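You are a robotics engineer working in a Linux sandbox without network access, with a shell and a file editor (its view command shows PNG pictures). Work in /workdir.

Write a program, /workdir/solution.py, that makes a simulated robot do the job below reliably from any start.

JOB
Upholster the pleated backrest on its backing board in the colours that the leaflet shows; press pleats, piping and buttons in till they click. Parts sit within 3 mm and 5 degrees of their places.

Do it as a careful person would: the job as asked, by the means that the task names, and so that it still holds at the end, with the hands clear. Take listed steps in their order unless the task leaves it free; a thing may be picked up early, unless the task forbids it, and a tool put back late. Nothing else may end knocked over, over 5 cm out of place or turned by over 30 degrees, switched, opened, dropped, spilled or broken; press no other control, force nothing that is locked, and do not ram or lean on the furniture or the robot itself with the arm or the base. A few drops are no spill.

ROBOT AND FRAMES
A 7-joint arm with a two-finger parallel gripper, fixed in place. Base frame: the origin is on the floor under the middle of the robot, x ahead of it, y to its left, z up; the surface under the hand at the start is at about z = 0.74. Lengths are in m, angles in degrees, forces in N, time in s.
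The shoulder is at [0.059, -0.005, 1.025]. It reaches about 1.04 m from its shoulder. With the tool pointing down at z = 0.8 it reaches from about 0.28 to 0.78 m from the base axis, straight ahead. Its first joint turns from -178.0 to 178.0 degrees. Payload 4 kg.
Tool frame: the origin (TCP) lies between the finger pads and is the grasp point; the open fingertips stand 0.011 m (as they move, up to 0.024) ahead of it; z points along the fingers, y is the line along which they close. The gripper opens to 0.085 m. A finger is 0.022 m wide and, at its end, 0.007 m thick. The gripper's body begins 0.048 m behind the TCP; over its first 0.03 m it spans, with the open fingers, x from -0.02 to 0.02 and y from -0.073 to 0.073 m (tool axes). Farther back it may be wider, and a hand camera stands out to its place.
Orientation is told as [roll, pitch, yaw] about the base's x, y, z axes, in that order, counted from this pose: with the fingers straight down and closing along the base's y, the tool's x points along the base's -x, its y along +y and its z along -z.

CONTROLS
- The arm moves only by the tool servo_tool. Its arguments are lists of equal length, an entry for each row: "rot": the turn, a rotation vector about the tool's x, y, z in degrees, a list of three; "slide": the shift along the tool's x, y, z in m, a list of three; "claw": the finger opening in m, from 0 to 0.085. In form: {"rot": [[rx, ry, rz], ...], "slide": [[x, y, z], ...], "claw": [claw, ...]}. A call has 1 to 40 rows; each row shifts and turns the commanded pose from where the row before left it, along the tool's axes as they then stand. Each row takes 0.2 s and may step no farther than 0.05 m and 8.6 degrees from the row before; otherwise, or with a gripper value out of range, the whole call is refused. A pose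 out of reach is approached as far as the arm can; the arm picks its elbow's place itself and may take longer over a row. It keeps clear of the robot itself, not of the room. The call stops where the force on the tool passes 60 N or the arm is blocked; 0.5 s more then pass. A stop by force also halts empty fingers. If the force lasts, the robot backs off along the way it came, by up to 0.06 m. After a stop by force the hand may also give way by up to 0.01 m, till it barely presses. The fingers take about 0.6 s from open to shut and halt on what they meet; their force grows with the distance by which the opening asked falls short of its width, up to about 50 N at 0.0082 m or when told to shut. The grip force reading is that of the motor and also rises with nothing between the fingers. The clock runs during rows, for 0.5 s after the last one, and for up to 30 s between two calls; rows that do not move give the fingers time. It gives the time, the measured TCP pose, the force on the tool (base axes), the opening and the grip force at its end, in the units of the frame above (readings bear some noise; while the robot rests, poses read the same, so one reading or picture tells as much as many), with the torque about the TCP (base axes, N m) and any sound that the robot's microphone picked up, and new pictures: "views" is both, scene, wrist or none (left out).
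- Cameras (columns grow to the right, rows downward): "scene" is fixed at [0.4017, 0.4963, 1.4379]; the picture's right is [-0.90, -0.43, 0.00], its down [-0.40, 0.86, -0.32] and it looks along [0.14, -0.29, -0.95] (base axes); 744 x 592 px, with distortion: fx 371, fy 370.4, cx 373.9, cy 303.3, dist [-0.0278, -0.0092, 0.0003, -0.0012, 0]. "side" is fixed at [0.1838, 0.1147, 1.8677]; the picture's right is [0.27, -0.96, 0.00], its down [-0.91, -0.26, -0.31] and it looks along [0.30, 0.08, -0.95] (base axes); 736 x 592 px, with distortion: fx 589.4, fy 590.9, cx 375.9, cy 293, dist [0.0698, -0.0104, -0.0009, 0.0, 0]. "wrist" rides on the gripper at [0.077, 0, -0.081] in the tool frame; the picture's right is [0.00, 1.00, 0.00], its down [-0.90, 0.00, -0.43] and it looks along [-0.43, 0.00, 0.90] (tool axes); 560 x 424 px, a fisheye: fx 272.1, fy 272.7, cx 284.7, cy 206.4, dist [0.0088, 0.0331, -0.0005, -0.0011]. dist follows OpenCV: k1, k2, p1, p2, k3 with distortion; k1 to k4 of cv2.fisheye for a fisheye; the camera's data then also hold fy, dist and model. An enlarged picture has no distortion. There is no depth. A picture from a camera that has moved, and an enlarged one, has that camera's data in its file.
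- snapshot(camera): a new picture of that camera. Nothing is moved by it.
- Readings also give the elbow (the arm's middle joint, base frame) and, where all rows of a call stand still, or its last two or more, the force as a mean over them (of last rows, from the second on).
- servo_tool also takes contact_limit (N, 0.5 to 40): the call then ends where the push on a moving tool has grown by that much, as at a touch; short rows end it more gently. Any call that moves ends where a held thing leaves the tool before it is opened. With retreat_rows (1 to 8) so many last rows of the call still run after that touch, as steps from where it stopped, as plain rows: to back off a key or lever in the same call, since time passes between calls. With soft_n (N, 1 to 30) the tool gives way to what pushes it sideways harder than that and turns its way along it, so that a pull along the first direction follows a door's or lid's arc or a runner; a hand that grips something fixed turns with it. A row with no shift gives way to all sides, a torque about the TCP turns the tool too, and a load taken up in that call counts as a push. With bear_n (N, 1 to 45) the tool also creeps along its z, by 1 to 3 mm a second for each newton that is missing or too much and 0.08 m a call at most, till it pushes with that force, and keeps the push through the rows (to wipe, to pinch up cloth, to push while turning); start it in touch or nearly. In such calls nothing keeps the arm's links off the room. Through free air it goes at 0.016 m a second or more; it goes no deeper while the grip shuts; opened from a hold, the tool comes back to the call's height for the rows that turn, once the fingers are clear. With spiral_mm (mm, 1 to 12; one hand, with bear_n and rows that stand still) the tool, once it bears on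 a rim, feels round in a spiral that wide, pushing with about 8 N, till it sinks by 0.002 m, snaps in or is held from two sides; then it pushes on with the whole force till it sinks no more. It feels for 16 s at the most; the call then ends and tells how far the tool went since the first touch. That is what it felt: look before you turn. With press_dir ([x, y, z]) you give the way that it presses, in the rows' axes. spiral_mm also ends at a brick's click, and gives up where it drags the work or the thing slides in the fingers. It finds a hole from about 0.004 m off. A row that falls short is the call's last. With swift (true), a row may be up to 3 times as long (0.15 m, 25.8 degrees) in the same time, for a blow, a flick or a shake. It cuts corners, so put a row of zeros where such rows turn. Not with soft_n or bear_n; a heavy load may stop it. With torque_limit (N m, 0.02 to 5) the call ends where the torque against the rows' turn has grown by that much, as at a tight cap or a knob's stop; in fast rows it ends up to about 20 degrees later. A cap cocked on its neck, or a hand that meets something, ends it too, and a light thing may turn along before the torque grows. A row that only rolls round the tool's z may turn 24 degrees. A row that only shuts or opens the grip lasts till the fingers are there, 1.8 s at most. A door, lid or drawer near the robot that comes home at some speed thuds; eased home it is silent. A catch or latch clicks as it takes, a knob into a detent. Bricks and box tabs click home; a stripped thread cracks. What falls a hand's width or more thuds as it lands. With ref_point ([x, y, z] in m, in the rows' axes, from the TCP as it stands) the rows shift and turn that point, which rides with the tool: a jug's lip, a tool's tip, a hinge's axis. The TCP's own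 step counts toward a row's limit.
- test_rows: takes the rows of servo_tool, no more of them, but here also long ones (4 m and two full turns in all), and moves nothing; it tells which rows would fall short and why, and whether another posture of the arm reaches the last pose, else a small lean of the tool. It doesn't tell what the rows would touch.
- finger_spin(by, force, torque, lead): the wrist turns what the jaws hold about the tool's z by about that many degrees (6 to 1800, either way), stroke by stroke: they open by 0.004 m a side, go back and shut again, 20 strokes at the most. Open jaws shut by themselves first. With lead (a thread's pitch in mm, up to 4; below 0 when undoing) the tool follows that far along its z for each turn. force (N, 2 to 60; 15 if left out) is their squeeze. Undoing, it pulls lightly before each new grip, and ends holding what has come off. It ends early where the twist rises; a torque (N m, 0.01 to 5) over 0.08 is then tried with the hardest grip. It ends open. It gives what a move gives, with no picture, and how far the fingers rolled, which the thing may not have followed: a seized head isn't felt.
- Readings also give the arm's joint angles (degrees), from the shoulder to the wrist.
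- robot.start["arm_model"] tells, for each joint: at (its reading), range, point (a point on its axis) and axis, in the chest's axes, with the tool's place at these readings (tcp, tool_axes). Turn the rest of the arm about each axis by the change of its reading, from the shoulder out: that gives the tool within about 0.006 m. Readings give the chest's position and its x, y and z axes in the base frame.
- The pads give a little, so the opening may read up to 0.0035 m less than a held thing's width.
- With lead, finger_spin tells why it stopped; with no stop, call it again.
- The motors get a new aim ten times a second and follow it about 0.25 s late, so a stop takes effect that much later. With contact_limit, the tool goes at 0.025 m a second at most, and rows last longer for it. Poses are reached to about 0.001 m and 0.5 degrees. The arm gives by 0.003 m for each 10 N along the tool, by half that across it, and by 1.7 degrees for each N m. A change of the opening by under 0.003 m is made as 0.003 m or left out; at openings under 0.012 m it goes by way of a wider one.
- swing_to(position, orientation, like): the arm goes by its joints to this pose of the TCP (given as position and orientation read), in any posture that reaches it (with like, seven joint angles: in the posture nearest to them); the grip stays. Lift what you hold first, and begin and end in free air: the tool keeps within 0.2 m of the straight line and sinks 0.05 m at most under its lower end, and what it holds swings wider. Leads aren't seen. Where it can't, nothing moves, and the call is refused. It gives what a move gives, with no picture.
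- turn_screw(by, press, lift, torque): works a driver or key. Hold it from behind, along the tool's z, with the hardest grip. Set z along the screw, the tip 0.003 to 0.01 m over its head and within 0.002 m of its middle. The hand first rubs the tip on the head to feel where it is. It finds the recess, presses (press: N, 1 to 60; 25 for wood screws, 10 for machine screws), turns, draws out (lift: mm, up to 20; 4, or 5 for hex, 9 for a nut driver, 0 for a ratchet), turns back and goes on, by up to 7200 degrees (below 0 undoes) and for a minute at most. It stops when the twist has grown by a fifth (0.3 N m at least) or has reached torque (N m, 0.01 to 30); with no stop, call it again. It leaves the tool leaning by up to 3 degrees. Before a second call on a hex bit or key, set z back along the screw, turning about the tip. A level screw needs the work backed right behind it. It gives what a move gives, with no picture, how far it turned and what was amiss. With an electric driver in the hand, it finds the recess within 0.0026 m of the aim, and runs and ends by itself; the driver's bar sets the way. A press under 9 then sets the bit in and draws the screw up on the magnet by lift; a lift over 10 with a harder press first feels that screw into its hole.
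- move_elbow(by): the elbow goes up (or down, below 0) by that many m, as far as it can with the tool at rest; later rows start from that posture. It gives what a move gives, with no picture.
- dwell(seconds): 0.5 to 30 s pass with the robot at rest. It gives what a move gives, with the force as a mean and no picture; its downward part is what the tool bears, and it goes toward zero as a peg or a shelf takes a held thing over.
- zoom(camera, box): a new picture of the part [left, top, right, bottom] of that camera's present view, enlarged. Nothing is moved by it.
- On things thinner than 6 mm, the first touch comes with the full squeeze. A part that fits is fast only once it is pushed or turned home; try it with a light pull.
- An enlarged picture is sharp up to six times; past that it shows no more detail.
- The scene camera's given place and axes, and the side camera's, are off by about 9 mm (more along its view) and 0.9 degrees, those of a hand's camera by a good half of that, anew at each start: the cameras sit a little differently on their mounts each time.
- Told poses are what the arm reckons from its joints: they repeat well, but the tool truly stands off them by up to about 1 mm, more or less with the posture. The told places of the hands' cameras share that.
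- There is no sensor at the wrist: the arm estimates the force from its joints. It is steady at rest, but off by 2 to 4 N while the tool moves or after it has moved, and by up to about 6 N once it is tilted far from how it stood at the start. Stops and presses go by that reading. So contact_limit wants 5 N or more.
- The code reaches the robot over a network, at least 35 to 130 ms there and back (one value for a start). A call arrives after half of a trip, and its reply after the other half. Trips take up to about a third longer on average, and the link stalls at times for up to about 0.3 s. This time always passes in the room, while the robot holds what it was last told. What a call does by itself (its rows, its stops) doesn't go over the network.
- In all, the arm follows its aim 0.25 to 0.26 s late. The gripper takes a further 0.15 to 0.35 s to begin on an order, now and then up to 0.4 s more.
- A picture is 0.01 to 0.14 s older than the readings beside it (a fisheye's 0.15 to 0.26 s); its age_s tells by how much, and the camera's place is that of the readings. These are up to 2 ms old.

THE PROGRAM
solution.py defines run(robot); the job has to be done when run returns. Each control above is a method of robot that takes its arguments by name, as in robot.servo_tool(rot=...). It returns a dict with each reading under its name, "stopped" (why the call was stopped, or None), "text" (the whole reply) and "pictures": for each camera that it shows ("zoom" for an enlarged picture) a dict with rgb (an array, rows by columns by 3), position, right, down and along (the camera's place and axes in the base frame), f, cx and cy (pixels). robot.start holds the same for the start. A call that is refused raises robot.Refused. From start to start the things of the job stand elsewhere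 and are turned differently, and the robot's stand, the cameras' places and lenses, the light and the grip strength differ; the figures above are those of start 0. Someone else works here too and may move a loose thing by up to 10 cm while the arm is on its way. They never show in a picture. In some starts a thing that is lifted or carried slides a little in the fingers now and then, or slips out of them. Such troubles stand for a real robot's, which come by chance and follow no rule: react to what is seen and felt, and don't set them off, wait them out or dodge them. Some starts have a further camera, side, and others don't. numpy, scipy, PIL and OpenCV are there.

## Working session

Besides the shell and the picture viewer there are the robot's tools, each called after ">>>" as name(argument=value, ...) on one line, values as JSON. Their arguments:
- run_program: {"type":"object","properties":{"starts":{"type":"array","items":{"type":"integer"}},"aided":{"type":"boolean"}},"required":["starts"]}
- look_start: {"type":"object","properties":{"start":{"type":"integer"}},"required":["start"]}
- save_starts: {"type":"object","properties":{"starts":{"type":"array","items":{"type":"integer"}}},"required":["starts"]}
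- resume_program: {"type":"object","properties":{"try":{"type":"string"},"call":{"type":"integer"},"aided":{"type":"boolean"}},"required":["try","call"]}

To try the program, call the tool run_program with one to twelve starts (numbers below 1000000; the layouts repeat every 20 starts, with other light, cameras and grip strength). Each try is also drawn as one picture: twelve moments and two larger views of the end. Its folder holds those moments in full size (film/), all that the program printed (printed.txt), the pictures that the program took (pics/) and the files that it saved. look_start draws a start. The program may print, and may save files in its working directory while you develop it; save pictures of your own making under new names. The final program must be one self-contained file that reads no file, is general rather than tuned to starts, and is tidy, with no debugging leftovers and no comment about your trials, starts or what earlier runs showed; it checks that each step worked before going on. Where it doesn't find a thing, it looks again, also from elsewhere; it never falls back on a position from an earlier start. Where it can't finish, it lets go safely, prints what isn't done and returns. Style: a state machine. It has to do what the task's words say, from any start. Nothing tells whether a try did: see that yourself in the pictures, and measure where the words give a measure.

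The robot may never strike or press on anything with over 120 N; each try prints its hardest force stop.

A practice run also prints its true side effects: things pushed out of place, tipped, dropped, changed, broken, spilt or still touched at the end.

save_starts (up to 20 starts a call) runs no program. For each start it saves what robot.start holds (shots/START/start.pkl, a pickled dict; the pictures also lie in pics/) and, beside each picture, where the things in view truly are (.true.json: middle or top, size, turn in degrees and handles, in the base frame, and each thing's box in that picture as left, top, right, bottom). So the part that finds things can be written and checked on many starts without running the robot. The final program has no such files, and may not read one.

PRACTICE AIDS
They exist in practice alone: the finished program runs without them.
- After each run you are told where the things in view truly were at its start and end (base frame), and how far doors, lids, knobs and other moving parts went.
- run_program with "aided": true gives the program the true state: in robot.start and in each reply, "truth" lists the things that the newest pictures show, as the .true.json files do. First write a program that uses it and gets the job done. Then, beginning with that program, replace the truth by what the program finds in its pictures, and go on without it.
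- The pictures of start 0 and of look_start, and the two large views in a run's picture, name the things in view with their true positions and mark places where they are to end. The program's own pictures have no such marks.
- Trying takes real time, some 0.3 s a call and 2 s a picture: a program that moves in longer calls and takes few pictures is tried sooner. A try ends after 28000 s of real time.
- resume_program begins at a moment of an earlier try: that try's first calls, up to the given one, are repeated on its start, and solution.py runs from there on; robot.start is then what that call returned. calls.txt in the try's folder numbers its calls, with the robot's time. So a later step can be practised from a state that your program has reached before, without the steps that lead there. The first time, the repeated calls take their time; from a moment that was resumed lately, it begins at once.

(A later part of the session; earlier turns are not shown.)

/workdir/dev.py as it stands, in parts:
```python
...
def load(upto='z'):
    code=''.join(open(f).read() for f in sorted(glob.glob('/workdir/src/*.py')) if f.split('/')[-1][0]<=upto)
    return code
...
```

```bash
cd /workdir && cat src/j_look.py src/k_job.py
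```

```text
# ---------------------------------------------------------------------------------------------
# Close looks: at the leaflet, at a part before it is taken, and at a part in the hand
# ---------------------------------------------------------------------------------------------

def read_leaflet(view, leaflet):
    """The pleats' colours along the board's y, as the leaflet's plan from above shows them between its
    four red lines; None if this view does not tell."""
    points = plane(leaflet.frame @ turn(Y, -60), np.arange(0, 0.11, 0.0005), np.arange(-0.235, 0.235, 0.0005))
    shown = {colour: cv2.blur(view.sample(view.layers[colour], points), (3, 40)) for colour in ("red", "blue", "teal")}
    shown["white"] = view.shows(points) - np.max(list(shown.values()), 0)
    best = (0.3, None, None)
    for pitch in range(22, 46):
        comb = [np.roll(shown["red"], -(k * pitch // 2), 1) for k in range(-4, 5)]
        score = cv2.blur(np.min(comb[1::2], 0) - np.max(comb[::2], 0), (1, 15))
        if score.max() > best[0]:
            best = score.max(), np.unravel_index(score.argmax(), score.shape), pitch
    if best[1] is None:
        return None
    _, (row, column), pitch = best

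    def clarity(colours):
        return min(shown[colour][row].take(column + (k - 2) * pitch + np.arange(-5, 6), mode="clip").mean()
                   for k, colour in enumerate(colours))

    colours = max(itertools.permutations([colour for kind, colour, count in KIT for _ in range(count) if kind == "pleat"]), key=clarity)
    note("leaflet", best, colours, clarity(colours))  # DEV
    return colours if clarity(colours) > 0.35 else None


def screened(relief, eye, thing):
    """The share of the thing that the relief hides from this eye."""
    points = thing.clouds()[0][::5] + 0.003 * Z
    rays = points[:, None] + np.linspace(0.03, 0.5, 25)[:, None] * (eye - points)[:, None]
    return (relief.under(rays) > rays[..., 2]).any(1).mean()


def two_views(pilot, bench, thing, tool):
    """A wide view of the thing from aside, and a close one from just behind this tool pose."""
    behind = tool @ shift(0, 0, -HOVER)
    second = ((behind @ CAMERA_ON_TOOL)[:3, 3] - thing.centre) * [1, 1, 0]
    asides = [0.06 * turn(Z, yaw)[:3, 0] for yaw in range(0, 360, 45)]
    aside = min(asides, key=lambda aside: screened(bench.relief(thing), thing.centre + aside + 0.2 * Z, thing)
                - 4 * min(0.1, np.linalg.norm(aside - second)) + 0.1 * unit(aside) @ unit(thing.centre))
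    side = unit((tool[:3, 0] + tool[:3, 2]) * [1, 1, 0] if tool[2, 0] > 0.3 else tool[:3, 0] * [1, 1, 0])
    pilot.travel(bench, pilot.vantage(bench, thing.centre, 0.2, [side, unit(thing.centre * [1, 1, 0])], aside), claw=OPEN)
    views = [pilot.wide_view()]
    pilot.hover(bench, behind, claw=OPEN)
    return views + [pilot.close_view(apply(thing.frame, thing.points), 80)]


def find_again(views, bench, thing):
    """The thing as these views show it, where it was thought to be or nearby; None if it is gone.
    The bench does not list it."""
    patch = pose(thing.clouds()[0].mean(0), level_axes(thing))
    found = best_fit(views, [thing, *guesses(views[0], views, thing.kind, thing.colour, patch, bench)])
    note("refit", thing.kind, (found.centre - thing.centre) * 1000, "up", found.frame[2, :3], "z", found.centre[2], [evidence([v], found) for v in views])  # DEV
    if evidence(views, found)[1] > 0.5 and own_share(views[-1], found, []) > 0.5:
        return found, True
    nearby = sorted(find_things(views, bench, thing.kind, thing.colour), key=lambda other: np.linalg.norm(other.centre - thing.centre))
    return (nearby or [None])[0], False


def refit_neighbours(views, things, thing):
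    """These things, with those that lie close to this one fitted anew where the views bear that out."""
    def refitted(other):
        if not other.spans(thing.centre, thing.half[0] + 0.05):
            return other
        moved = slide_fit(views, other, 0.005)
        return moved if evidence(views, moved)[0] > max(5, evidence(views, other)[0] + 2) else other

    return [refitted(other) for other in things]


def squared(thing, tool):
    """The thing's frame in the tool's, once the jaws have centred it and turned it square."""
    held = inverse(tool) @ thing.frame
    across = held[1, :3] * ([0, 0, 1] if abs(held[1, 2]) > 0.7 else [thing.kind == "button", 1, 0])
    across, along = held[:3, :3] @ unit(across), held[:3, 2 if thing.kind == "button" else 0]
    pivot = held[:3, 3] + along * (along @ (0.015 * Z - held[:3, 3]))
    held = turn_about(pivot, np.cross(across, Y), angle_between(across, Y)) @ held
    return shift(0, -held[1, 3], 0) @ held


def in_hand(view, thing, far=0.0):
    """The held thing as the view shows it: much as expected, unless it has clearly slid in the fingers
    or was caught up to so far off along its length.  None if it is not to be seen."""
    axes, pads = view.tool[:3, :3], apply(view.tool, 0.015 * Z)
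    steady = fit([view], thing, (1.5, 0.5, 0.7, 3, 1, 1), axes, 0.004)
    starts = [shift(way * thing.frame[:3, 0]) for way in np.arange(-far, far + 0.001, 0.012)]
    starts += [shift(axes @ [x, 0, z]) for x in (-0.006, 0, 0.006) for z in (0, 0.007, 0.014)]
    starts += [turn_about(pads, axes[:, 1], swing) for swing in (-25, -12, 12, 25)]
    slid = max((fit([view], thing.at(start @ thing.frame), (6, 0.7, 5, 5, 8, 1.5), axes, 0.008) for start in starts),
               key=lambda other: evidence([view], other)[0] - 100 * apart(other.frame, thing.frame))
    note("in hand", thing.kind, [(axes.T @ (t.centre - thing.centre) * 1000, np.degrees(rotation_between(view.tool, t.frame @ inverse(thing.frame) @ view.tool)).round(1), np.round(evidence([view], t), 2)) for t in (steady, slid)])  # DEV
    best = slid if evidence([view], slid)[0] > 1.1 * max(0, evidence([view], steady)[0]) + 4 else steady
    return best if evidence([view], best)[1] > 0.2 else None


def hole_near(view, frame, within):
    """The hole in the frame's plane that is nearest to its origin, or None."""
    return min(dark_spots(view, frame, np.zeros(3), within), key=lambda spot: np.linalg.norm(spot - frame[:3, 3]), default=None)


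def by_its_holes(view, bolster):
    """The bolster shifted along itself so that the hole in best view lies where that is seen; or None."""
    holes = [bolster.frame @ shift(x, 0, bolster.pieces[0].high[2]) for x in (-0.1, 0, 0.1)]
    along = bolster.frame[:3, 0]
    hole = min(holes, key=lambda hole: abs(along @ (hole[:3, 3] - view.camera[:3, 3]) + 0.02 * along @ view.tool[:3, 0]))
    spots = [spot - hole[:3, 3] for spot in dark_spots(view, hole, np.zeros(3), 0.05)]
    spots = [spot for spot in spots if abs(spot @ bolster.frame[:3, 1]) < 0.003]
    note("holes", np.array(spots) * 1000)  # DEV
    return bolster.at(shift(along * (along @ spots[0])) @ bolster.frame) if spots else None


# ---------------------------------------------------------------------------------------------
# The job, as a state machine
# ---------------------------------------------------------------------------------------------

SURVEY = [(0.15, 0.24), (0.15, 0.43), (-0.04, 0.43), (-0.04, 0.22), (-0.04, 0.0),
          (-0.04, -0.24), (-0.04, -0.48), (0.15, -0.48), (0.15, -0.26)]
MOST_SETBACKS, MOST_STEPS = 7, 24
PRESS_FORCE = 40


class Job:
    """Each state is a method that returns the next state, or raises Trouble, which leads to recover."""

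    def __init__(self, robot):
        self.robot, self.pilot = robot, Pilot(robot)
        self.arm, self.dice = self.pilot.arm, np.random.default_rng(1)
        self.bench = self.todo = None
        self.action = self.part = self.approach = self.plan = None
        self.seen = self.held = None
        self.setbacks = self.steps = self.snaps = 0

    def run(self):
        state = self.locate
        while state:
            note("==", state.__name__)  # DEV
            try:
                state = state()
            except (Trouble, self.robot.Refused) as trouble:
                print("Setback:", trouble)
                note("TROUBLE", trouble)  # DEV
                self.setbacks += 1
                state = self.recover if self.setbacks <= MOST_SETBACKS + 2 else self.report

    # Getting to know the bench

    def locate(self):
        """Finds the board roughly, in the fixed cameras' pictures and the hand camera's."""
        pictures = list(self.robot.start["pictures"].values())
        if self.setbacks:
            self.arm.move(turn(Z, self.dice.uniform(-30, 30)) @ raised(self.arm.tool, 1.1 - self.arm.tool[2, 3]))
            pictures = [self.robot.snapshot(camera=name)["pictures"][name] for name in self.robot.start["pictures"]]
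        board = spot_board([View(picture) for picture in pictures])
        if board is None:
            raise Trouble("the backing board is not in sight")
        self.bench = Bench(board)
        return self.calibrate

    def jitter(self):
        """A sideways step that makes a repeated look a different one."""
        return self.dice.uniform(-0.05, 0.05, 3) * [1, 1, 0] * (self.setbacks > 0)

    def view_board(self, side, distance):
        bench = self.bench
        side = bench.frame[:3, :3] @ side
        self.pilot.travel(bench, self.pilot.vantage(bench, bench.board.centre, distance, [side], 0.22 * distance * side + self.jitter() / 2))
        return self.pilot.close_view(apply(bench.frame, 1.2 * BOARD_HOLES))

    def view_bench(self, stops):
        bench, views = self.bench, []
        sides = [bench.frame[:3, :3] @ unit([1, y, 0]) for y in (0, 1, -1)]
        for x, y in stops:
            self.pilot.travel(bench, self.pilot.vantage(bench, apply(bench.frame, [x, y, 0]) + self.jitter(), 0.33, sides), claw=OPEN)
            views.append(self.pilot.wide_view())
        return views

    def calibrate(self):
        """Tours the bench; measures the camera's mounting and the board's place, and finds the parts."""
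        pilot = self.pilot
        way = 1 if self.arm.tool[:3, 0] @ self.bench.frame[:3, 1] > 0 else -1
        close = [self.view_board(way * Y, 0.265)]
        views = self.view_bench(SURVEY[::way][:4])
        close.append(self.view_board(X, 0.235))
        views += self.view_bench(SURVEY[::way][4:])
        close.append(self.view_board(-way * Y, 0.265))
        keep("survey", dict(shots=[(t, dict(v.__dict__, layers={}, rgb=v.rgb.astype(np.uint8))) for t, vs in (("cal", close), ("survey", views)) for v in vs], board=self.bench.frame, start=self.robot.start))  # DEV
        fitted, tint = calibrate(close + views, self.bench.frame), table_chroma(views)
        if fitted is None or tint is None:
            raise Trouble("the board's holes could not be made out")
        pilot.mount, pilot.tint, self.bench = fitted[0], tint, Bench(fitted[1])
        self.bench.table = table_top([pilot.develop(view) for view in views], self.bench.frame)
        pilot.table = coarse_plane(self.bench.frame, TABLE_Z)[self.bench.table]
        self.bench.take_stock([pilot.develop(view) for view in views])
        keep_state(self, "stock")  # DEV
        return self.read

    def read(self):
        """Reads the pleats' colours off the leaflet."""
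        bench, pilot = self.bench, self.pilot
        away, along = bench.frame[:3, :2].T
        for y, half in ((-0.1, 0.075), (-0.1, 0.13), (0.0, 0.13), (0.1, 0.13)):
            target = apply(bench.leaflet.frame, [0.025, y, 0.043])
            pilot.travel(bench, pilot.vantage(bench, target, 0.24, [self.arm.tool[:3, 0], away], self.jitter() - 0.11 * away))
            colours = read_leaflet(pilot.close_view(target + half * np.array([along, -along])), bench.leaflet)
            if colours:
                print("The leaflet shows:", ", ".join(colours))
                self.todo, self.setbacks = places(bench.frame, colours), 0
                return self.choose
        raise Trouble("the leaflet could not be read")

    def survey(self):
        """Tours the bench again and finds what is loose on it."""
        way = 1 if apply(inverse(self.bench.frame), self.arm.tool[:3, 3])[1] > 0 else -1
        views = self.view_bench(SURVEY[::way])
        self.bench.take_stock(views)
        keep_state(self, "stock", views)  # DEV
        return self.choose

    # Taking a part

    def choose(self):
        """Decides what to do next, and has a close look at the part first."""
        if not self.todo:
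            return self.finish
        self.steps += 1
        if self.steps > MOST_STEPS:
            self.setbacks = MOST_SETBACKS
            raise Trouble("no headway is being made")
        self.action, self.part, self.approach, self.plan = plan_step(self.bench, self.arm, self.todo[0], self.seen)
        note("STEP", len(self.todo), self.action, self.part.kind, self.part.centre, self.plan and {k: v for k, v in getattr(self.plan[0], "__dict__", {}).items() if k != "tool"}, self.approach[:3, 2])  # DEV
        if self.part is not self.seen:
            return self.look
        self.seen, self.snaps = None, self.arm.snaps
        return {"seat": self.seat, "push": self.push}.get(self.action, self.grip)

    def look(self):
        """Finds out exactly how the chosen part and its neighbours lie."""
        bench = self.bench
        views = two_views(self.pilot, bench, self.part, self.approach)
        keep_state(self, "look", views)  # DEV
        bench.loose.remove(self.part)
        part, sure = find_again(views, bench, self.part)
        if part is None:
            raise Trouble(f"a {self.part.kind} is no longer where it was")
        bench.stands = refit_neighbours(views, bench.stands, part)
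        bench.loose = refit_neighbours(views, bench.loose, part) + [part]
        self.seen = part if sure else None
        return self.choose

    def grip(self):
        """Takes the part, lifts it and looks how it is held."""
        arm, (grasp,) = self.arm, self.plan
        if self.pilot.lower(self.bench, grasp.tool, claw=grasp.opening) > 0.004:
            raise Trouble(f"the fingers met something on their way to a {self.part.kind}")
        arm.set_fingers(0)
        if abs(arm.gap - grasp.width) > 0.004:
            raise Trouble(f"the fingers did not close on the {self.part.kind}")
        self.bench.loose.remove(self.part)
        self.held = squared(self.part, arm.tool)
        arm.step(0.055 * Z, step=0.012, rest=1)
        self.check_hold(far=0.06 * (self.part.kind != "button"))
        return self.carry if self.action == "place" else self.park

    def load(self):
        return apply(self.held, self.part.points)

    def holding(self):
        return self.held is not None and abs(self.arm.gap - self.plan[0].width) < 0.005 and self.arm.gap > 0.002

    def check_hold(self, far=0.0, shaded=False, also=()):
        """Makes sure that the part is in the hand and measures how it lies there.  Gives the view."""
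        if not self.holding():
            raise Trouble(f"the {self.part.kind} slipped out of the fingers")
        view = self.pilot.close_view(np.r_[apply(self.arm.tool, self.load()), np.reshape(also, (-1, 3))], 80)
        keep_state(self, "hand", [view])  # DEV
        if shaded:
            view.admit_shade()
        part = in_hand(view, self.part.at(self.arm.tool @ self.held), far)
        if part and part.kind == "bolster":
            part = by_its_holes(view, part) or part
        if part is None:
            raise Trouble(f"the {self.part.kind} cannot be made out in the hand")
        self.held = inverse(self.arm.tool) @ part.frame
        return view

    def release(self, opening, away):
        self.arm.set_fingers(opening)
        self.held = None
        self.arm.step(away, step=0.015)

    # Making a part easier to take

    def park(self):
        """Puts the held part down on a free spot of the table."""
        place = next(place for place in self.todo if place.like(self.part))
        opening = self.arm.gap + 0.012
        plan = plan_parking(self.bench, self.arm, self.part, place, self.held, opening)
        if plan is None:
            raise Trouble(f"there is no room to put a {self.part.kind} down")
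        self.pilot.lower(self.bench, plan[0], self.load(), beyond=0.001)
        if not self.holding():
            raise Trouble(f"the {self.part.kind} slipped out of the fingers")
        self.release(opening, 0.03 * Z)
        self.bench.loose.append(plan[1])
        return self.choose

    def push(self):
        """Pushes the part to where the fingers can get at it."""
        first, last, pushed = self.plan
        self.shove(first, last, 15)
        self.bench.loose[self.bench.loose.index(self.part)] = pushed
        return self.choose

    def shove(self, first, last, limit):
        if self.pilot.lower(self.bench, first, claw=0) > 0.003:
            raise Trouble(f"the fingers met something beside a {self.part.kind}")
        self.arm.feel(last, limit)
        back = shift(0.003 * unit(first[:3, 3] - last[:3, 3])) @ self.arm.aim
        self.arm.run([back, raised(back, 0.025)])

    # Fitting a part

    def entry(self, place):
        found = entry(self.bench.relief(), self.arm, place, self.held, self.plan[0].width, self.arm.tool)
        return found and found[1]

    def carry(self):
        """Brings the part over its place and looks once more how it is held."""
        place = self.todo[0]
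        tool = self.entry(place)
        if tool is None:
            return self.park
        self.pilot.hover(self.bench, tool, self.load())
        if place.kind == "button":
            return self.insert_button
        self.check_hold()
        return self.insert

    def insert(self):
        """Lowers a pleat, strip or bolster into its place and lets go of it."""
        arm, place = self.arm, self.todo[0]
        tool = self.entry(place)
        if tool is None:
            return self.park
        opening = self.plan[0].width + 2 * RELEASE_SLACK[place.kind]
        self.part = self.part.at(tool @ self.held)
        if self.part.frame[2, 2] < 0.95:
            self.tip_in(tool, opening)
        elif self.pilot.lower(self.bench, tool, self.load(), beyond=0.004) > 0.012:
            raise Trouble(f"the {place.kind} met something on its way in")
        else:
            if place.kind == "pleat":
                self.press_held()
            self.release(opening, 0.045 * Z)
        if place.kind == "strip":
            return self.seat
        return self.record if place.kind == "pleat" and arm.snaps > self.snaps else self.press

    def press_held(self):
        """Presses the held pleat onto its studs, feeling round for them if it does not click."""
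        arm = self.arm
        arm.bear(PRESS_FORCE)
        if arm.snaps == self.snaps and (arm.tool @ self.held)[2, 3] > self.todo[0].centre[2] + 0.0028:
            arm.bear(PRESS_FORCE, spiral_mm=5)

    def tip_in(self, tool, opening):
        """Sets a strip that is held by its end into its gap aslant, and draws the fingers off that end."""
        arm, strip = self.arm, self.part.frame
        self.pilot.lower(self.bench, shift(0.014 * strip[:3, 2]) @ tool, self.load())
        arm.feel(tool)
        if arm.miss(tool) > 0.008:
            raise Trouble("the strip met something on its way in")
        arm.step(0.004 * strip[:3, 2], claw=opening + 0.004, rest=3)
        self.held = None
        end = apply(inverse(strip), tool[:3, 3])[0]
        arm.feel(shift(np.sign(end) * (0.087 - abs(end)) * strip[:3, 0]) @ arm.aim, 8)
        arm.step(0.04 * Z)

    def seat(self):
        """Pushes a strip along its gap till it drops into the channel."""
        place = self.todo[0]
        out = apply(inverse(place.frame), self.part.centre)[0]
        end = np.sign(out) * (place.half[0] + 0.0108)
        last = upright_tool(self.arm, place.frame @ shift(end, 0, 0.0125), tip_reach(0))
        if self.part in self.bench.loose:
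            self.bench.loose.remove(self.part)
        self.shove(shift((out + 0.009 * np.sign(out)) * place.frame[:3, 0]) @ last, last, 8)
        return self.press

    def insert_button(self):
        """Feeds the button's shank into its hole in the bolster, correcting by sight where the tip misses it."""
        arm, place = self.arm, self.todo[0]
        mouth = raised(place.frame, BOLSTER_TOP - place.centre[2])
        view = self.check_hold(shaded=True, also=mouth[:3, 3] + 0.01 * np.r_[np.eye(3), -np.eye(3)])
        hole = hole_near(view, mouth, 0.008)
        if hole is None:
            raise Trouble("a bolster's hole is not where it should be")
        note("hole off", arm.tool[:3, :3].T @ (hole - mouth[:3, 3]) * 1000, (hole - mouth[:3, 3]) * 1000)  # DEV
        place = place.at(shift(hole - mouth[:3, 3]) @ place.frame)
        for _ in range(4):
            tool = self.entry(place)
            if tool is None:
                return self.park
            if self.pilot.lower(self.bench, tool, self.load()) < 0.015:
                self.release(self.plan[0].width + 2 * RELEASE_SLACK["button"], -0.035 * arm.tool[:3, 2])
                return self.press
            view = self.check_hold(shaded=True)
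            tip = apply(arm.tool @ self.held, SHANK_TIP)
            self.held = inverse(arm.tool) @ shift(on_level(view, tip, BOLSTER_TOP) - tip) @ arm.tool @ self.held
            note("tip", (tip - hole) * 1000, (on_level(view, tip, BOLSTER_TOP) - hole) * 1000)  # DEV
        raise Trouble("a button's shank did not find its hole")

    def press(self):
        """Presses the part home with shut fingers, and checks its height and its click."""
        arm, place = self.arm, self.todo[0]
        clicks = place.kind != "bolster"
        for x in (0,) if clicks else (-0.13, 0.13):
            tool = upright_tool(arm, place.frame @ shift(x, 0, place.pieces[0].high[2]), tip_reach(0))
            self.pilot.hover(self.bench, raised(tool, 0.018), claw=0)
            arm.feel(raised(tool, -0.008))
            high = arm.tool[2, 3] - tool[2, 3]
            if 0.0025 < high < 0.009 and place.kind != "button":
                arm.bear(PRESS_FORCE, spiral_mm=4)
            if abs(arm.tool[2, 3] - tool[2, 3]) < 0.004 and arm.snaps == self.snaps:
                arm.bear(PRESS_FORCE if clicks else 20)
                if clicks and arm.snaps == self.snaps:
                    arm.step(-0.006 * Z, step=0.002, rest=2)
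            note("pressed", high * 1000, (arm.tool[2, 3] - tool[2, 3]) * 1000, arm.snaps - self.snaps)  # DEV
            home = abs(arm.tool[2, 3] - tool[2, 3]) < 0.0025 and (arm.snaps > self.snaps or not clicks)
            arm.step(0.045 * Z)
            if not home:
                raise Trouble(f"the {place.kind} did not go home")
        return self.record

    def record(self):
        place = self.todo.pop(0)
        self.bench.placed.append(place)
        self.setbacks = self.steps = 0
        self.approach = None
        keep_state(self, "done")  # DEV
        return self.choose

    # Troubles, and the end

    def recover(self):
        """Puts down what the hand holds, gets the hand free and looks over the bench afresh."""
        arm = self.arm
        if self.approach is not None:
            arm.failed.append(self.approach)
        if self.holding():
            load, self.held = self.load(), None
            arm.step(0.03 * Z)
            self.pilot.lower(self.bench, self.approach, load)
        self.held = self.seen = self.approach = None
        if arm.gap < OPEN - 0.012:
            arm.set_fingers(arm.gap + 0.008)
        arm.step(max(0, 0.86 - arm.tool[2, 3]) * Z, step=0.02)
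        if self.setbacks > MOST_SETBACKS:
            return self.finish
        return self.locate if self.pilot.tint is None else self.read if self.todo is None else self.survey

    def finish(self):
        """Takes the open hand well clear of the work."""
        if self.bench is not None:
            self.pilot.travel(self.bench, self.pilot.vantage(self.bench, self.bench.board.centre, 0.36, [self.bench.frame[:3, 0]]), claw=OPEN)
        return self.report

    def report(self):
        if self.todo is None:
            print("Not done: no part has been fitted.")
        elif self.todo:
            print("Not done:", ", ".join(f"{place.colour} {place.kind}" for place in self.todo))
        else:
            print("The backrest is done.")


def run(robot):
    Job(robot).run()
```

```bash
cd /workdir && ls runs/022_start7 runs/022_start7/pics runs/022_start7/film | head -60; cat x2.py; cat devtools.py; cat lg.sh
```

```text
runs/022_start7:
calls.txt
film
film.png
k001_mast.pkl
log.txt
pics
printed.txt
solution.py

runs/022_start7/film:
00_0s.png
01_0s.png
02_8s.png
03_8s.png
04_8s.png
05_23s.png
06_23s.png
07_42s.png
08_42s.png
09_42s.png
10_42s.png
11_42s.png

runs/022_start7/pics:
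000_scene.json
000_scene.png
000_side.json
000_side.png
000_wrist.json
000_wrist.png
003_wrist.json
003_wrist.png
006_wrist.json
006_wrist.png
009_wrist.json
009_wrist.png
def run(robot):
    P=Pilot(robot); arm=P.arm; out=[]
    for q in ([-75,35,0,70,-85,100,0],[-20,20,0,85,0,-110,0],[-100,30,0,70,-80,105,0]):
        best=None
        for r in range(-170,171,10):
            j=np.radians(q[:6]+[r]); 
            for s in (1,-1):
                j[4]*=-1; T=arm.model.forward(j)[0]; C=T@CAMERA_ON_TOOL; a=angle_between(C[:3,2],np.array([0,.15,1.35])-C[:3,3])
                if best is None or a<best[0]: best=a,j.copy(),T
        ok=arm.swing(best[2],best[1]); print(round(best[0]),ok,arm.tool[:3,3].round(2)); out.append(P.wide_view())
    keep('mast',[dict(v.__dict__,rgb=v.rgb.astype(np.uint8)) for v in out])

import pickle as _pk, os as _os
_LOG=[]; _N=[0]
def _w(s):
    with open('log.txt','a') as f: f.write(s+'\n')
def trace(arm,o):
    arm.clock=o['clock']
    t=[l for l in o['text'].split('\n') if not l.startswith(('clock','position','orient','wrist_f','ft_t','finger_g','gripper_f','joint','elbow','chest'))]
    _w(f"   > t{o['clock']} {o['position']} {o['orientation']} F{o['wrist_force']} gap {o['finger_gap']} q{[round(x) for x in o['joint angles']]} {' | '.join(t)[:160].replace('the force on the tool changed by as much as was asked; the commanded pose now lies on the row','touch').replace('s line, as far along as the tool got','')}")
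def _r(x):
    if isinstance(x,(float,np.floating)): return round(float(x),4)
    if isinstance(x,np.integer): return int(x)
    if isinstance(x,np.ndarray): return [_r(k) for k in (x.round(1) if np.abs(x).max(initial=0)>1.01 else x.round(3))] if x.ndim else _r(float(x))
    if isinstance(x,(list,tuple)): return [_r(k) for k in x]
    if isinstance(x,dict): return {k:_r(v) for k,v in x.items()}
    return x
def note(*a):
    a=_r(a)
    with np.printoptions(precision=4,suppress=True,linewidth=200): _w(' '.join(str(x) for x in a))
def keep(name,thing):
    _N[0]+=1
    with open(f'k{_N[0]:03d}_{name}.pkl','wb') as f: _pk.dump(thing,f)
def keep_state(job,name,views=()):
    b=job.bench; T=lambda ts:[(t.kind,t.colour,t.frame,getattr(t,'share',0)) for t in ts]
    if name=='stock': note('stock',[(t.kind[0]+t.colour[0],(apply(inverse(b.frame),t.centre)*1000).round().astype(int).tolist(),round(float(t.share),2)) for t in b.stands+b.loose])
    note('keep',_N[0]+1,name,job.arm.clock)
    keep(name,dict(frame=b.frame,table=b.table,ground=b.ground[::5,::5].copy(),things=T(b.stands+b.loose),placed=T(b.placed),mount=job.pilot.mount,tint=job.pilot.tint,
        part=job.part and T([job.part])[0],held=job.held,tool=job.arm.tool,joints=job.arm.joints,approach=job.approach,todo=job.todo and T(job.todo),
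        views=[dict(v.__dict__,layers={},rgb=v.rgb.astype(np.uint8)) for v in views]))
#!/bin/bash
# short log
grep -vE '^(   |== (choose|look|grip|record|carry|insert|press)|options)' /workdir/runs/$1/log.txt | cut -c1-${2:-170}
```

```bash
cd /workdir && python3 -c "
import cv2,numpy as np
ims=[cv2.imread(f'runs/022_start7/pics/{k}_wrist.png') for k in ('003','006','009')]
cv2.imwrite('v/w.png',np.hstack(ims))
"; cat runs/022_start7/printed.txt; grep -n -B6 -A6 "blocked" runs/021_start7/log.txt | cut -c1-260
```

```text
70 True [-0.11 -0.55  1.28]
79 True [ 0.46 -0.14  1.65]
61 True [-0.3  -0.37  1.3 ]
35-== choose
36-options [[0.2, 'place', 'pleat', [0.362, 0.394]]]
37-STEP 17 place pleat [0.362, 0.394, 0.758] {'width': 0.046, 'give': 0.009, 'final': True, 'skew': 0, 'cost': 0.0, 'opening': 0.06} [0.0, 0.0, -1.0]
38-== look
39-   > t74.1 [0.285, 0.3751, 0.8565] [-14.1, 23.0, 168.5] F[-0.2, -1.5, -0.4] gap 0.0851 q[100, 28, 35, 125, 18, 14, -96] mean force: [-3.66, -0.27, 0.1] | the forearm leant on something, up to 62 N | hardest press of base, trunk or arm so far: 58 N | stops s
40-   e [1.9, -2.9, 0.6] [-0.3, 0.7, 0.8]
41:TROUBLE the hand was stopped on its way: stopped in row 17: the arm was blocked (forearm on the robot's body); the commanded pose is now the measured one
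42-== recover
43-   > t74.9 [0.287, 0.3737, 0.8585] [-13.9, 23.1, 168.4] F[-0.6, -0.9, -1.4] gap 0.0851 q[100, 28, 35, 125, 18, 14, -96] the forearm leant on something, up to 17 N | hardest press of base, trunk or arm so far: 58 N | stops so far: 1
44-   e [2.0, -1.4, -1.5] [-0.5, 0.7, 0.7]
45-== survey
46-   > t78.2 [0.5402, 0.2324, 0.9886] [-0.1, 12.8, 179.6] F[-0.4, -0.1, 0.5] gap 0.0851 q[35, 25, 9, 86, 2, 57, -29] mean force: [0.02, -0.33, 0.88] | the forearm leant on something, up to 17 N | hardest press of base, trunk or arm so far: 58 N | stops so far
47-   e [-3.2, -2.0, 2.3] [0.0, 0.3, 0.4]
```

View /workdir/v/w.png

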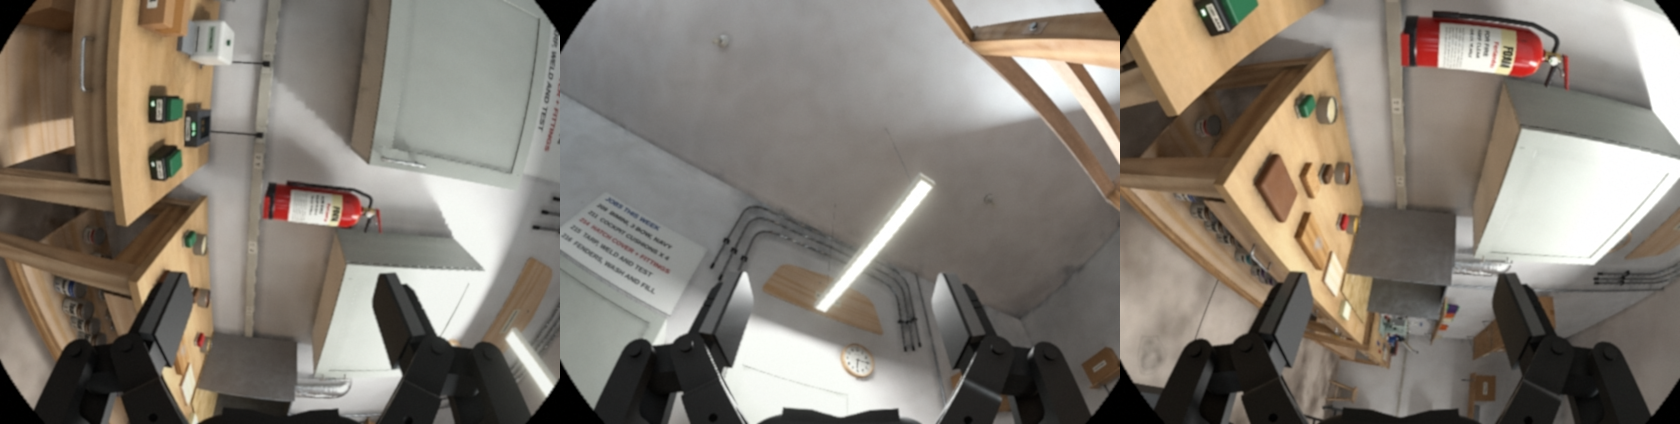

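View /workdir/runs/022_start7/film.png

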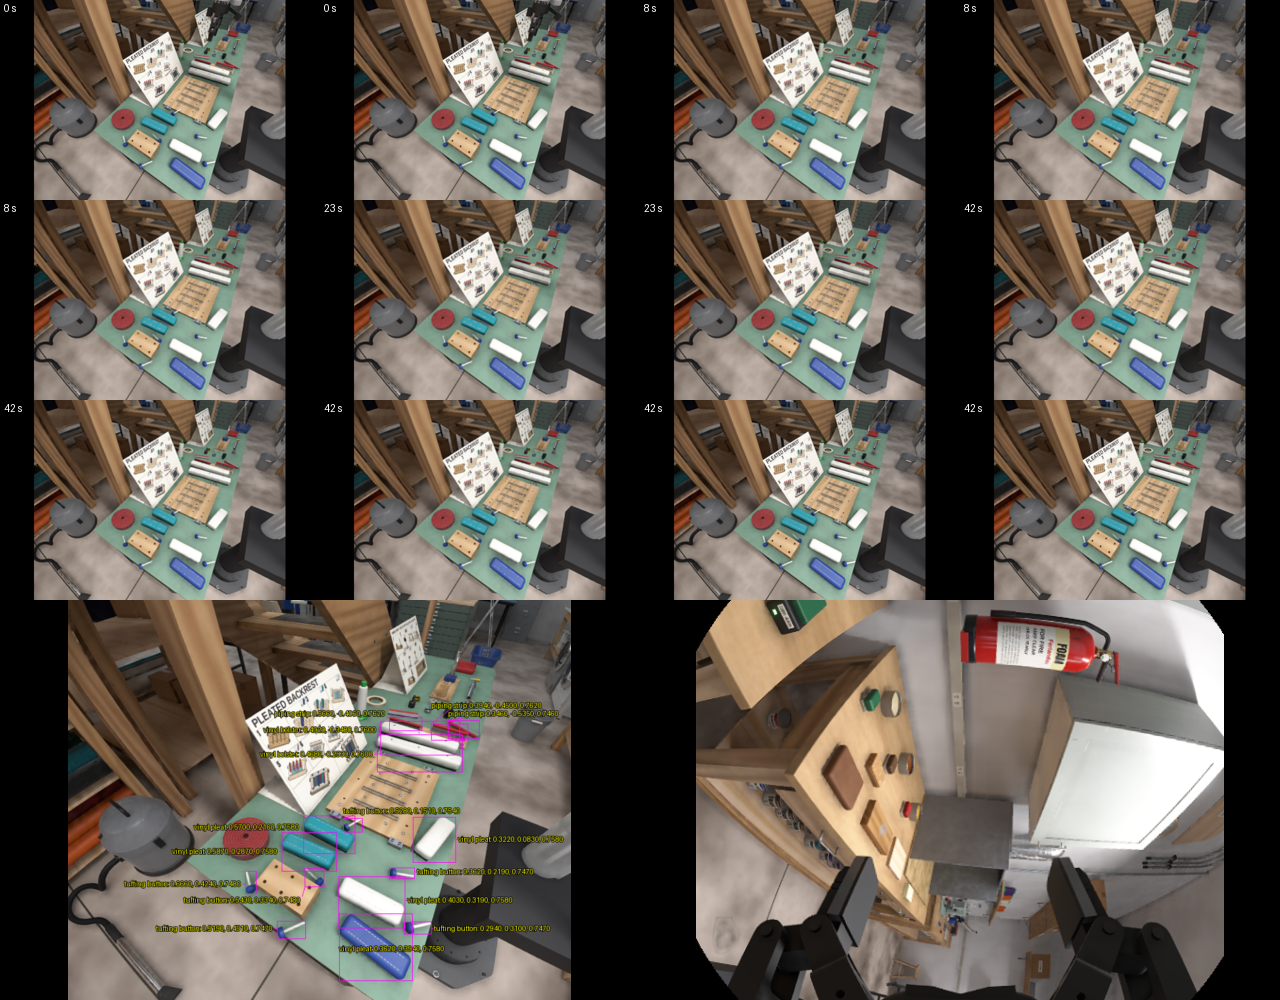

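View /workdir/runs/022_start7/pics/000_side.png

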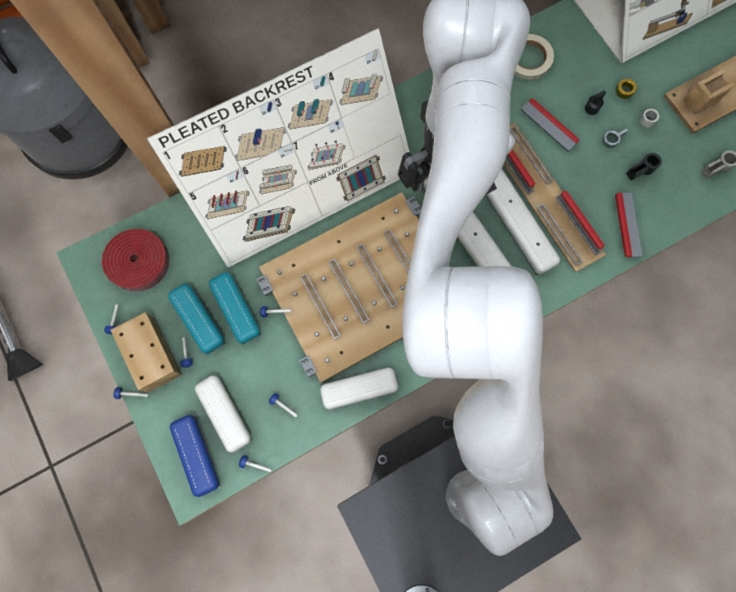

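```bash
cd /workdir && cat dev.py && python3 - <<'E'
import pickle,numpy as np,glob
for i in range(20):
    s=pickle.load(open(f'shots/{i}/start.pkl','rb'))
    print(i,{k:np.round(v['position'],2).tolist() for k,v in s['pictures'].items() if k!='wrist'}, np.round(s['joint angles']).tolist(), s['position'])
s=pickle.load(open(f'shots/7/start.pkl','rb'))
print(s['arm_model']); print(s['text'])
E
```

```text
import glob, pickle, json, numpy as np
def load(upto='z'):
    code=''.join(open(f).read() for f in sorted(glob.glob('/workdir/src/*.py')) if f.split('/')[-1][0]<=upto)
    return code
def env(upto='z'):
    g={'trace':lambda *a,**k:None,'note':lambda *a,**k:None,'keep':lambda *a,**k:None,'keep_state':lambda *a,**k:None}
    open('/tmp/_all.py','w').write(load(upto)); exec(compile(load(upto),'/tmp/_all.py','exec'),g); return g
def survey(i): return pickle.load(open(glob.glob(f'/workdir/runs/01[45]_start{i}/k001_survey.pkl')[0],'rb'))
def truth(i):
    T={}
    for c in ('scene','side','wrist'):
        for t in json.load(open(f'/workdir/shots/{i}/pics/000_{c}.true.json'))['things']: T[(t['name'],tuple(t['centre']))]=t
    return list(T.values())
def views(g,i,tags=("cal","survey","board")):
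    m,b=pickle.load(open('/workdir/v/cal.pkl','rb'))[i]
    S=survey(i)['shots']; V=[g['View'](p,t,0.085) for tag,p,t in S if tag in tags]
    table=g['table_chroma']([g['View'](p) for tag,p,t in S if tag=='survey'])
    for v in V: v.remount(m); v.classify(table)
    return V,b
def draw(g,v,things,scale=1,box=None,hand=False):
    import cv2
    im=np.ascontiguousarray(np.clip(v.rgb[...,::-1],0,255).astype(np.uint8))
    if hand: im[v.layers['sight']<.5]=im[v.layers['sight']<.5]//2+np.uint8([60,0,60])
    im=cv2.resize(im,None,fx=scale,fy=scale,interpolation=cv2.INTER_CUBIC)
    for t in things:
        for c,p,o in g['outlines'](v,t,90):
            for x in v.project(p): cv2.circle(im,tuple(int(round(((k+.5)*scale-.5)*4)) for k in x),3,(0,255,255),-1,cv2.LINE_AA,2)
    if box is not None: im=im[int(box[1]*scale):int(box[3]*scale),int(box[0]*scale):int(box[2]*scale)]
    return im
def revive(g,d):
    v=g['View'].__new__(g['View']); v.__dict__.update(d); v.rgb=np.float32(v.rgb); return v
def shots(g,run):
    d=pickle.load(open(glob.glob(f'/workdir/runs/{run}/k*_survey.pkl')[0],'rb'))
    return [(t,revive(g,v)) for t,v in d['shots']],d
def stock(g,i=None,run=None):
    """calibrated views + bench from an old survey (i) or a run"""
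    if run:
        S,d=shots(g,run)
        for t,v in S: v.told=g['pose']((v.tool@g['CAMERA_ON_TOOL'])[:3,3],v.told[:3,:3])
        m,b=g['calibrate']([v for t,v in S if t!='leaflet'],d['board'])
    else:
        m,b=pickle.load(open('/workdir/v/cal.pkl','rb'))[i]; S=[('survey' if t=='board' else t,g['View'](p,T,.085)) for t,p,T in survey(i)['shots']]
    V=[v for t,v in S if t=='survey']; tint=g['table_chroma'](V); bench=g['Bench'](b)
    for t,v in S: v.remount(m); v.classify(tint)
    bench.table=g['table_top'](V,b); pts=g['coarse_plane'](b,.74)[bench.table]
    for t,v in S: v.classify(tint,pts)
    return S,V,bench
def relief_pic(g,bench,marks=()):
    import cv2
    h=bench.relief().grown[0]; im=cv2.applyColorMap(np.uint8(np.clip((h-.74)/.08,0,1)**.6*255),cv2.COLORMAP_TURBO)
    if bench.table is not None: im[np.kron(~bench.table,np.ones((5,5),bool))&(h<.741)]=90
    for pts,c in marks:
        q=((g['apply'](g['inverse'](bench.frame),pts)[:,:2]-g['ORIGIN'])*1000).astype(int)
        for a,b in q: cv2.circle(im,(int(b),int(a)),1,c,-1)
    return np.ascontiguousarray(im[::-1,::-1])
def load_bench(g,a):
    d=pickle.load(open(f'/workdir/v/bench_{a}.pkl','rb')); b=g['Bench'](d['frame']); b.table=d['table']; b.ground=np.kron(d['ground'],np.ones((5,5),np.float32))
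    for k,c,f,s in d['things']:
        t=g['Thing'](k,c,f); t.share=s; (b.stands if c=='wood' else b.loose).append(t)
    return b
def arm_of(g,i):
    class R: start=pickle.load(open(f'/workdir/shots/{i%20}/start.pkl','rb'))
    return g['Arm'](R)
0 {'scene': [0.4, 0.5, 1.44], 'side': [0.18, 0.11, 1.87]} [-15.0, 22.0, -50.0, 91.0, 18.0, 75.0, 142.0] [0.4441, 0.1454, 1.0245]
1 {'scene': [0.4, -0.5, 1.44], 'side': [0.15, -0.53, 1.91]} [-23.0, 25.0, -61.0, 92.0, 22.0, 76.0, 139.0] [0.441, 0.1308, 1.0273]
2 {'scene': [0.4, 0.64, 1.44], 'side': [0.38, 0.22, 1.93]} [82.0, 23.0, -2.0, 82.0, 1.0, 75.0, 96.0] [0.1149, 0.4655, 1.0231]
3 {'scene': [0.4, 0.65, 1.28], 'side': [0.51, 0.38, 1.95]} [57.0, 16.0, -1.0, 84.0, 0.0, 80.0, 122.0] [0.2861, 0.3599, 1.0637]
4 {'scene': [0.23, 0.64, 1.44], 'side': [0.6, 0.18, 2.26]} [-42.0, 38.0, -91.0, 84.0, 38.0, 95.0, 135.0] [0.4579, 0.0449, 1.0833]
5 {'scene': [0.4, -0.64, 1.44], 'side': [0.18, -0.3, 1.83]} [50.0, 20.0, 0.0, 84.0, -0.0, 75.0, 130.0] [0.3468, 0.348, 1.0303]
6 {'scene': [0.06, 0.49, 1.44], 'side': [0.24, -0.2, 1.88]} [6.0, 16.0, -33.0, 83.0, 9.0, 84.0, 141.0] [0.4107, 0.2066, 1.0867]
7 {'scene': [0.4, 0.49, 1.28], 'side': [0.19, 0.11, 1.9]} [-0.0, 27.0, 35.0, 76.0, -15.0, 82.0, -146.0] [0.5141, -0.1761, 1.0455]
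8 {'scene': [0.06, 0.49, 1.44], 'side': [0.17, -0.21, 1.9]} [-41.0, 16.0, 4.0, 94.0, -1.0, 69.0, -135.0] [0.3613, -0.284, 1.0072]
9 {'scene': [0.05, 0.64, 1.44], 'side': [0.77, 0.18, 1.86]} [-30.0, 31.0, -65.0, 86.0, 28.0, 81.0, 143.0] [0.4848, 0.0783, 1.0297]
10 {'scene': [0.4, 0.64, 1.44], 'side': [0.17, 0.04, 1.86]} [-43.0, 13.0, 2.0, 102.0, -0.0, 65.0, -135.0] [0.3313, -0.2678, 0.9919]
11 {'scene': [0.4, 0.64, 1.44], 'side': [0.27, 0.03, 1.92]} [74.0, 18.0, 1.0, 81.0, -0.0, 82.0, 107.0] [0.1878, 0.4197, 1.0718]
12 {'scene': [0.06, -0.5, 1.44], 'side': [0.58, 0.06, 1.95]} [-35.0, 18.0, 9.0, 81.0, -3.0, 82.0, -136.0] [0.3911, -0.2902, 1.0693]
13 {'scene': [0.4, -0.5, 1.28], 'side': [0.47, -0.49, 2.26]} [-62.0, 18.0, 1.0, 89.0, -0.0, 73.0, -117.0] [0.2572, -0.3812, 1.0267]
14 {'scene': [0.22, 0.64, 1.44], 'side': [0.19, -0.08, 2.24]} [89.0, 19.0, 7.0, 79.0, -2.0, 82.0, 98.0] [0.1038, 0.4476, 1.0695]
15 {'scene': [0.4, 0.64, 1.44], 'side': [0.05, -0.11, 2.2]} [-14.0, 28.0, 29.0, 80.0, -14.0, 76.0, -136.0] [0.4763, -0.2638, 1.0065]
16 {'scene': [0.06, 0.5, 1.44], 'side': [0.22, -0.11, 2.22]} [21.0, 29.0, 40.0, 81.0, -19.0, 77.0, -160.0] [0.5453, -0.0309, 1.0065]
17 {'scene': [0.22, -0.5, 1.44], 'side': [0.72, 0.34, 2.18]} [-25.0, 25.0, -62.0, 92.0, 22.0, 77.0, 140.0] [0.4431, 0.122, 1.0325]
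18 {'scene': [0.4, 0.5, 1.44], 'side': [0.41, 0.41, 1.9]} [50.0, 16.0, -2.0, 86.0, 1.0, 78.0, 128.0] [0.3214, 0.3289, 1.0568]
19 {'scene': [0.4, -0.5, 1.44], 'side': [-0.01, -0.2, 1.88]} [11.0, 30.0, 43.0, 83.0, -21.0, 75.0, -147.0] [0.5287, -0.1257, 0.9962]
{'at': [-0.14, 26.79, 34.92, 75.47, -15.09, 82.34, -145.8], 'range': [[-175.0, 175.0], [-126.0, 126.0], [-175.0, 175.0], [2.0, 145.0], [-175.0, 175.0], [-117.0, 117.0], [-175.0, 175.0]], 'point': [[0.06, 0.0, -0.1284], [0.06, -0.0054, 0.0], [0.1548, -0.012, 0.1878], [0.2529, -0.007, 0.374], [0.4271, -0.1177, 0.3444], [0.5141, -0.1764, 0.3302], [0.5141, -0.1762, 0.1628]], 'axis': [[0.0, 0.0, 1.0], [0.0024, 1.0, 0.0], [-0.4507, 0.0011, -0.8927], [0.513, 0.8187, -0.258], [-0.8202, 0.5561, 0.1338], [0.5612, 0.8277, 0.0], [0.0005, -0.0003, 1.0]], 'slides': [False, False, False, False, False, False, False], 'tcp': [0.5141, -0.1762, 0.0207], 'tool_axes': [[-1.0, -0.0011, 0.0005], [-0.0011, 1.0, 0.0003], [-0.0005, 0.0003, -1.0]]}
clock: 0.0
position: [0.5141, -0.1761, 1.0455]
orientation: [0.0, 0.0, 0.1]
wrist_force: [0.0, 0.0, 0.0]
ft_torque: [0.0, 0.0, 0.0]
finger_gap: 0.0851
gripper_force: 0.1
joint angles: [-0.1, 26.8, 34.9, 75.5, -15.1, 82.3, -145.8]
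elbow: [0.253, -0.0069, 1.3992]
chest position: [0.0, 0.0, 1.0247]
chest axes: [[1.0, 0.0, 0.0], [0.0, 1.0, 0.0], [0.0, 0.0, 1.0]]
```

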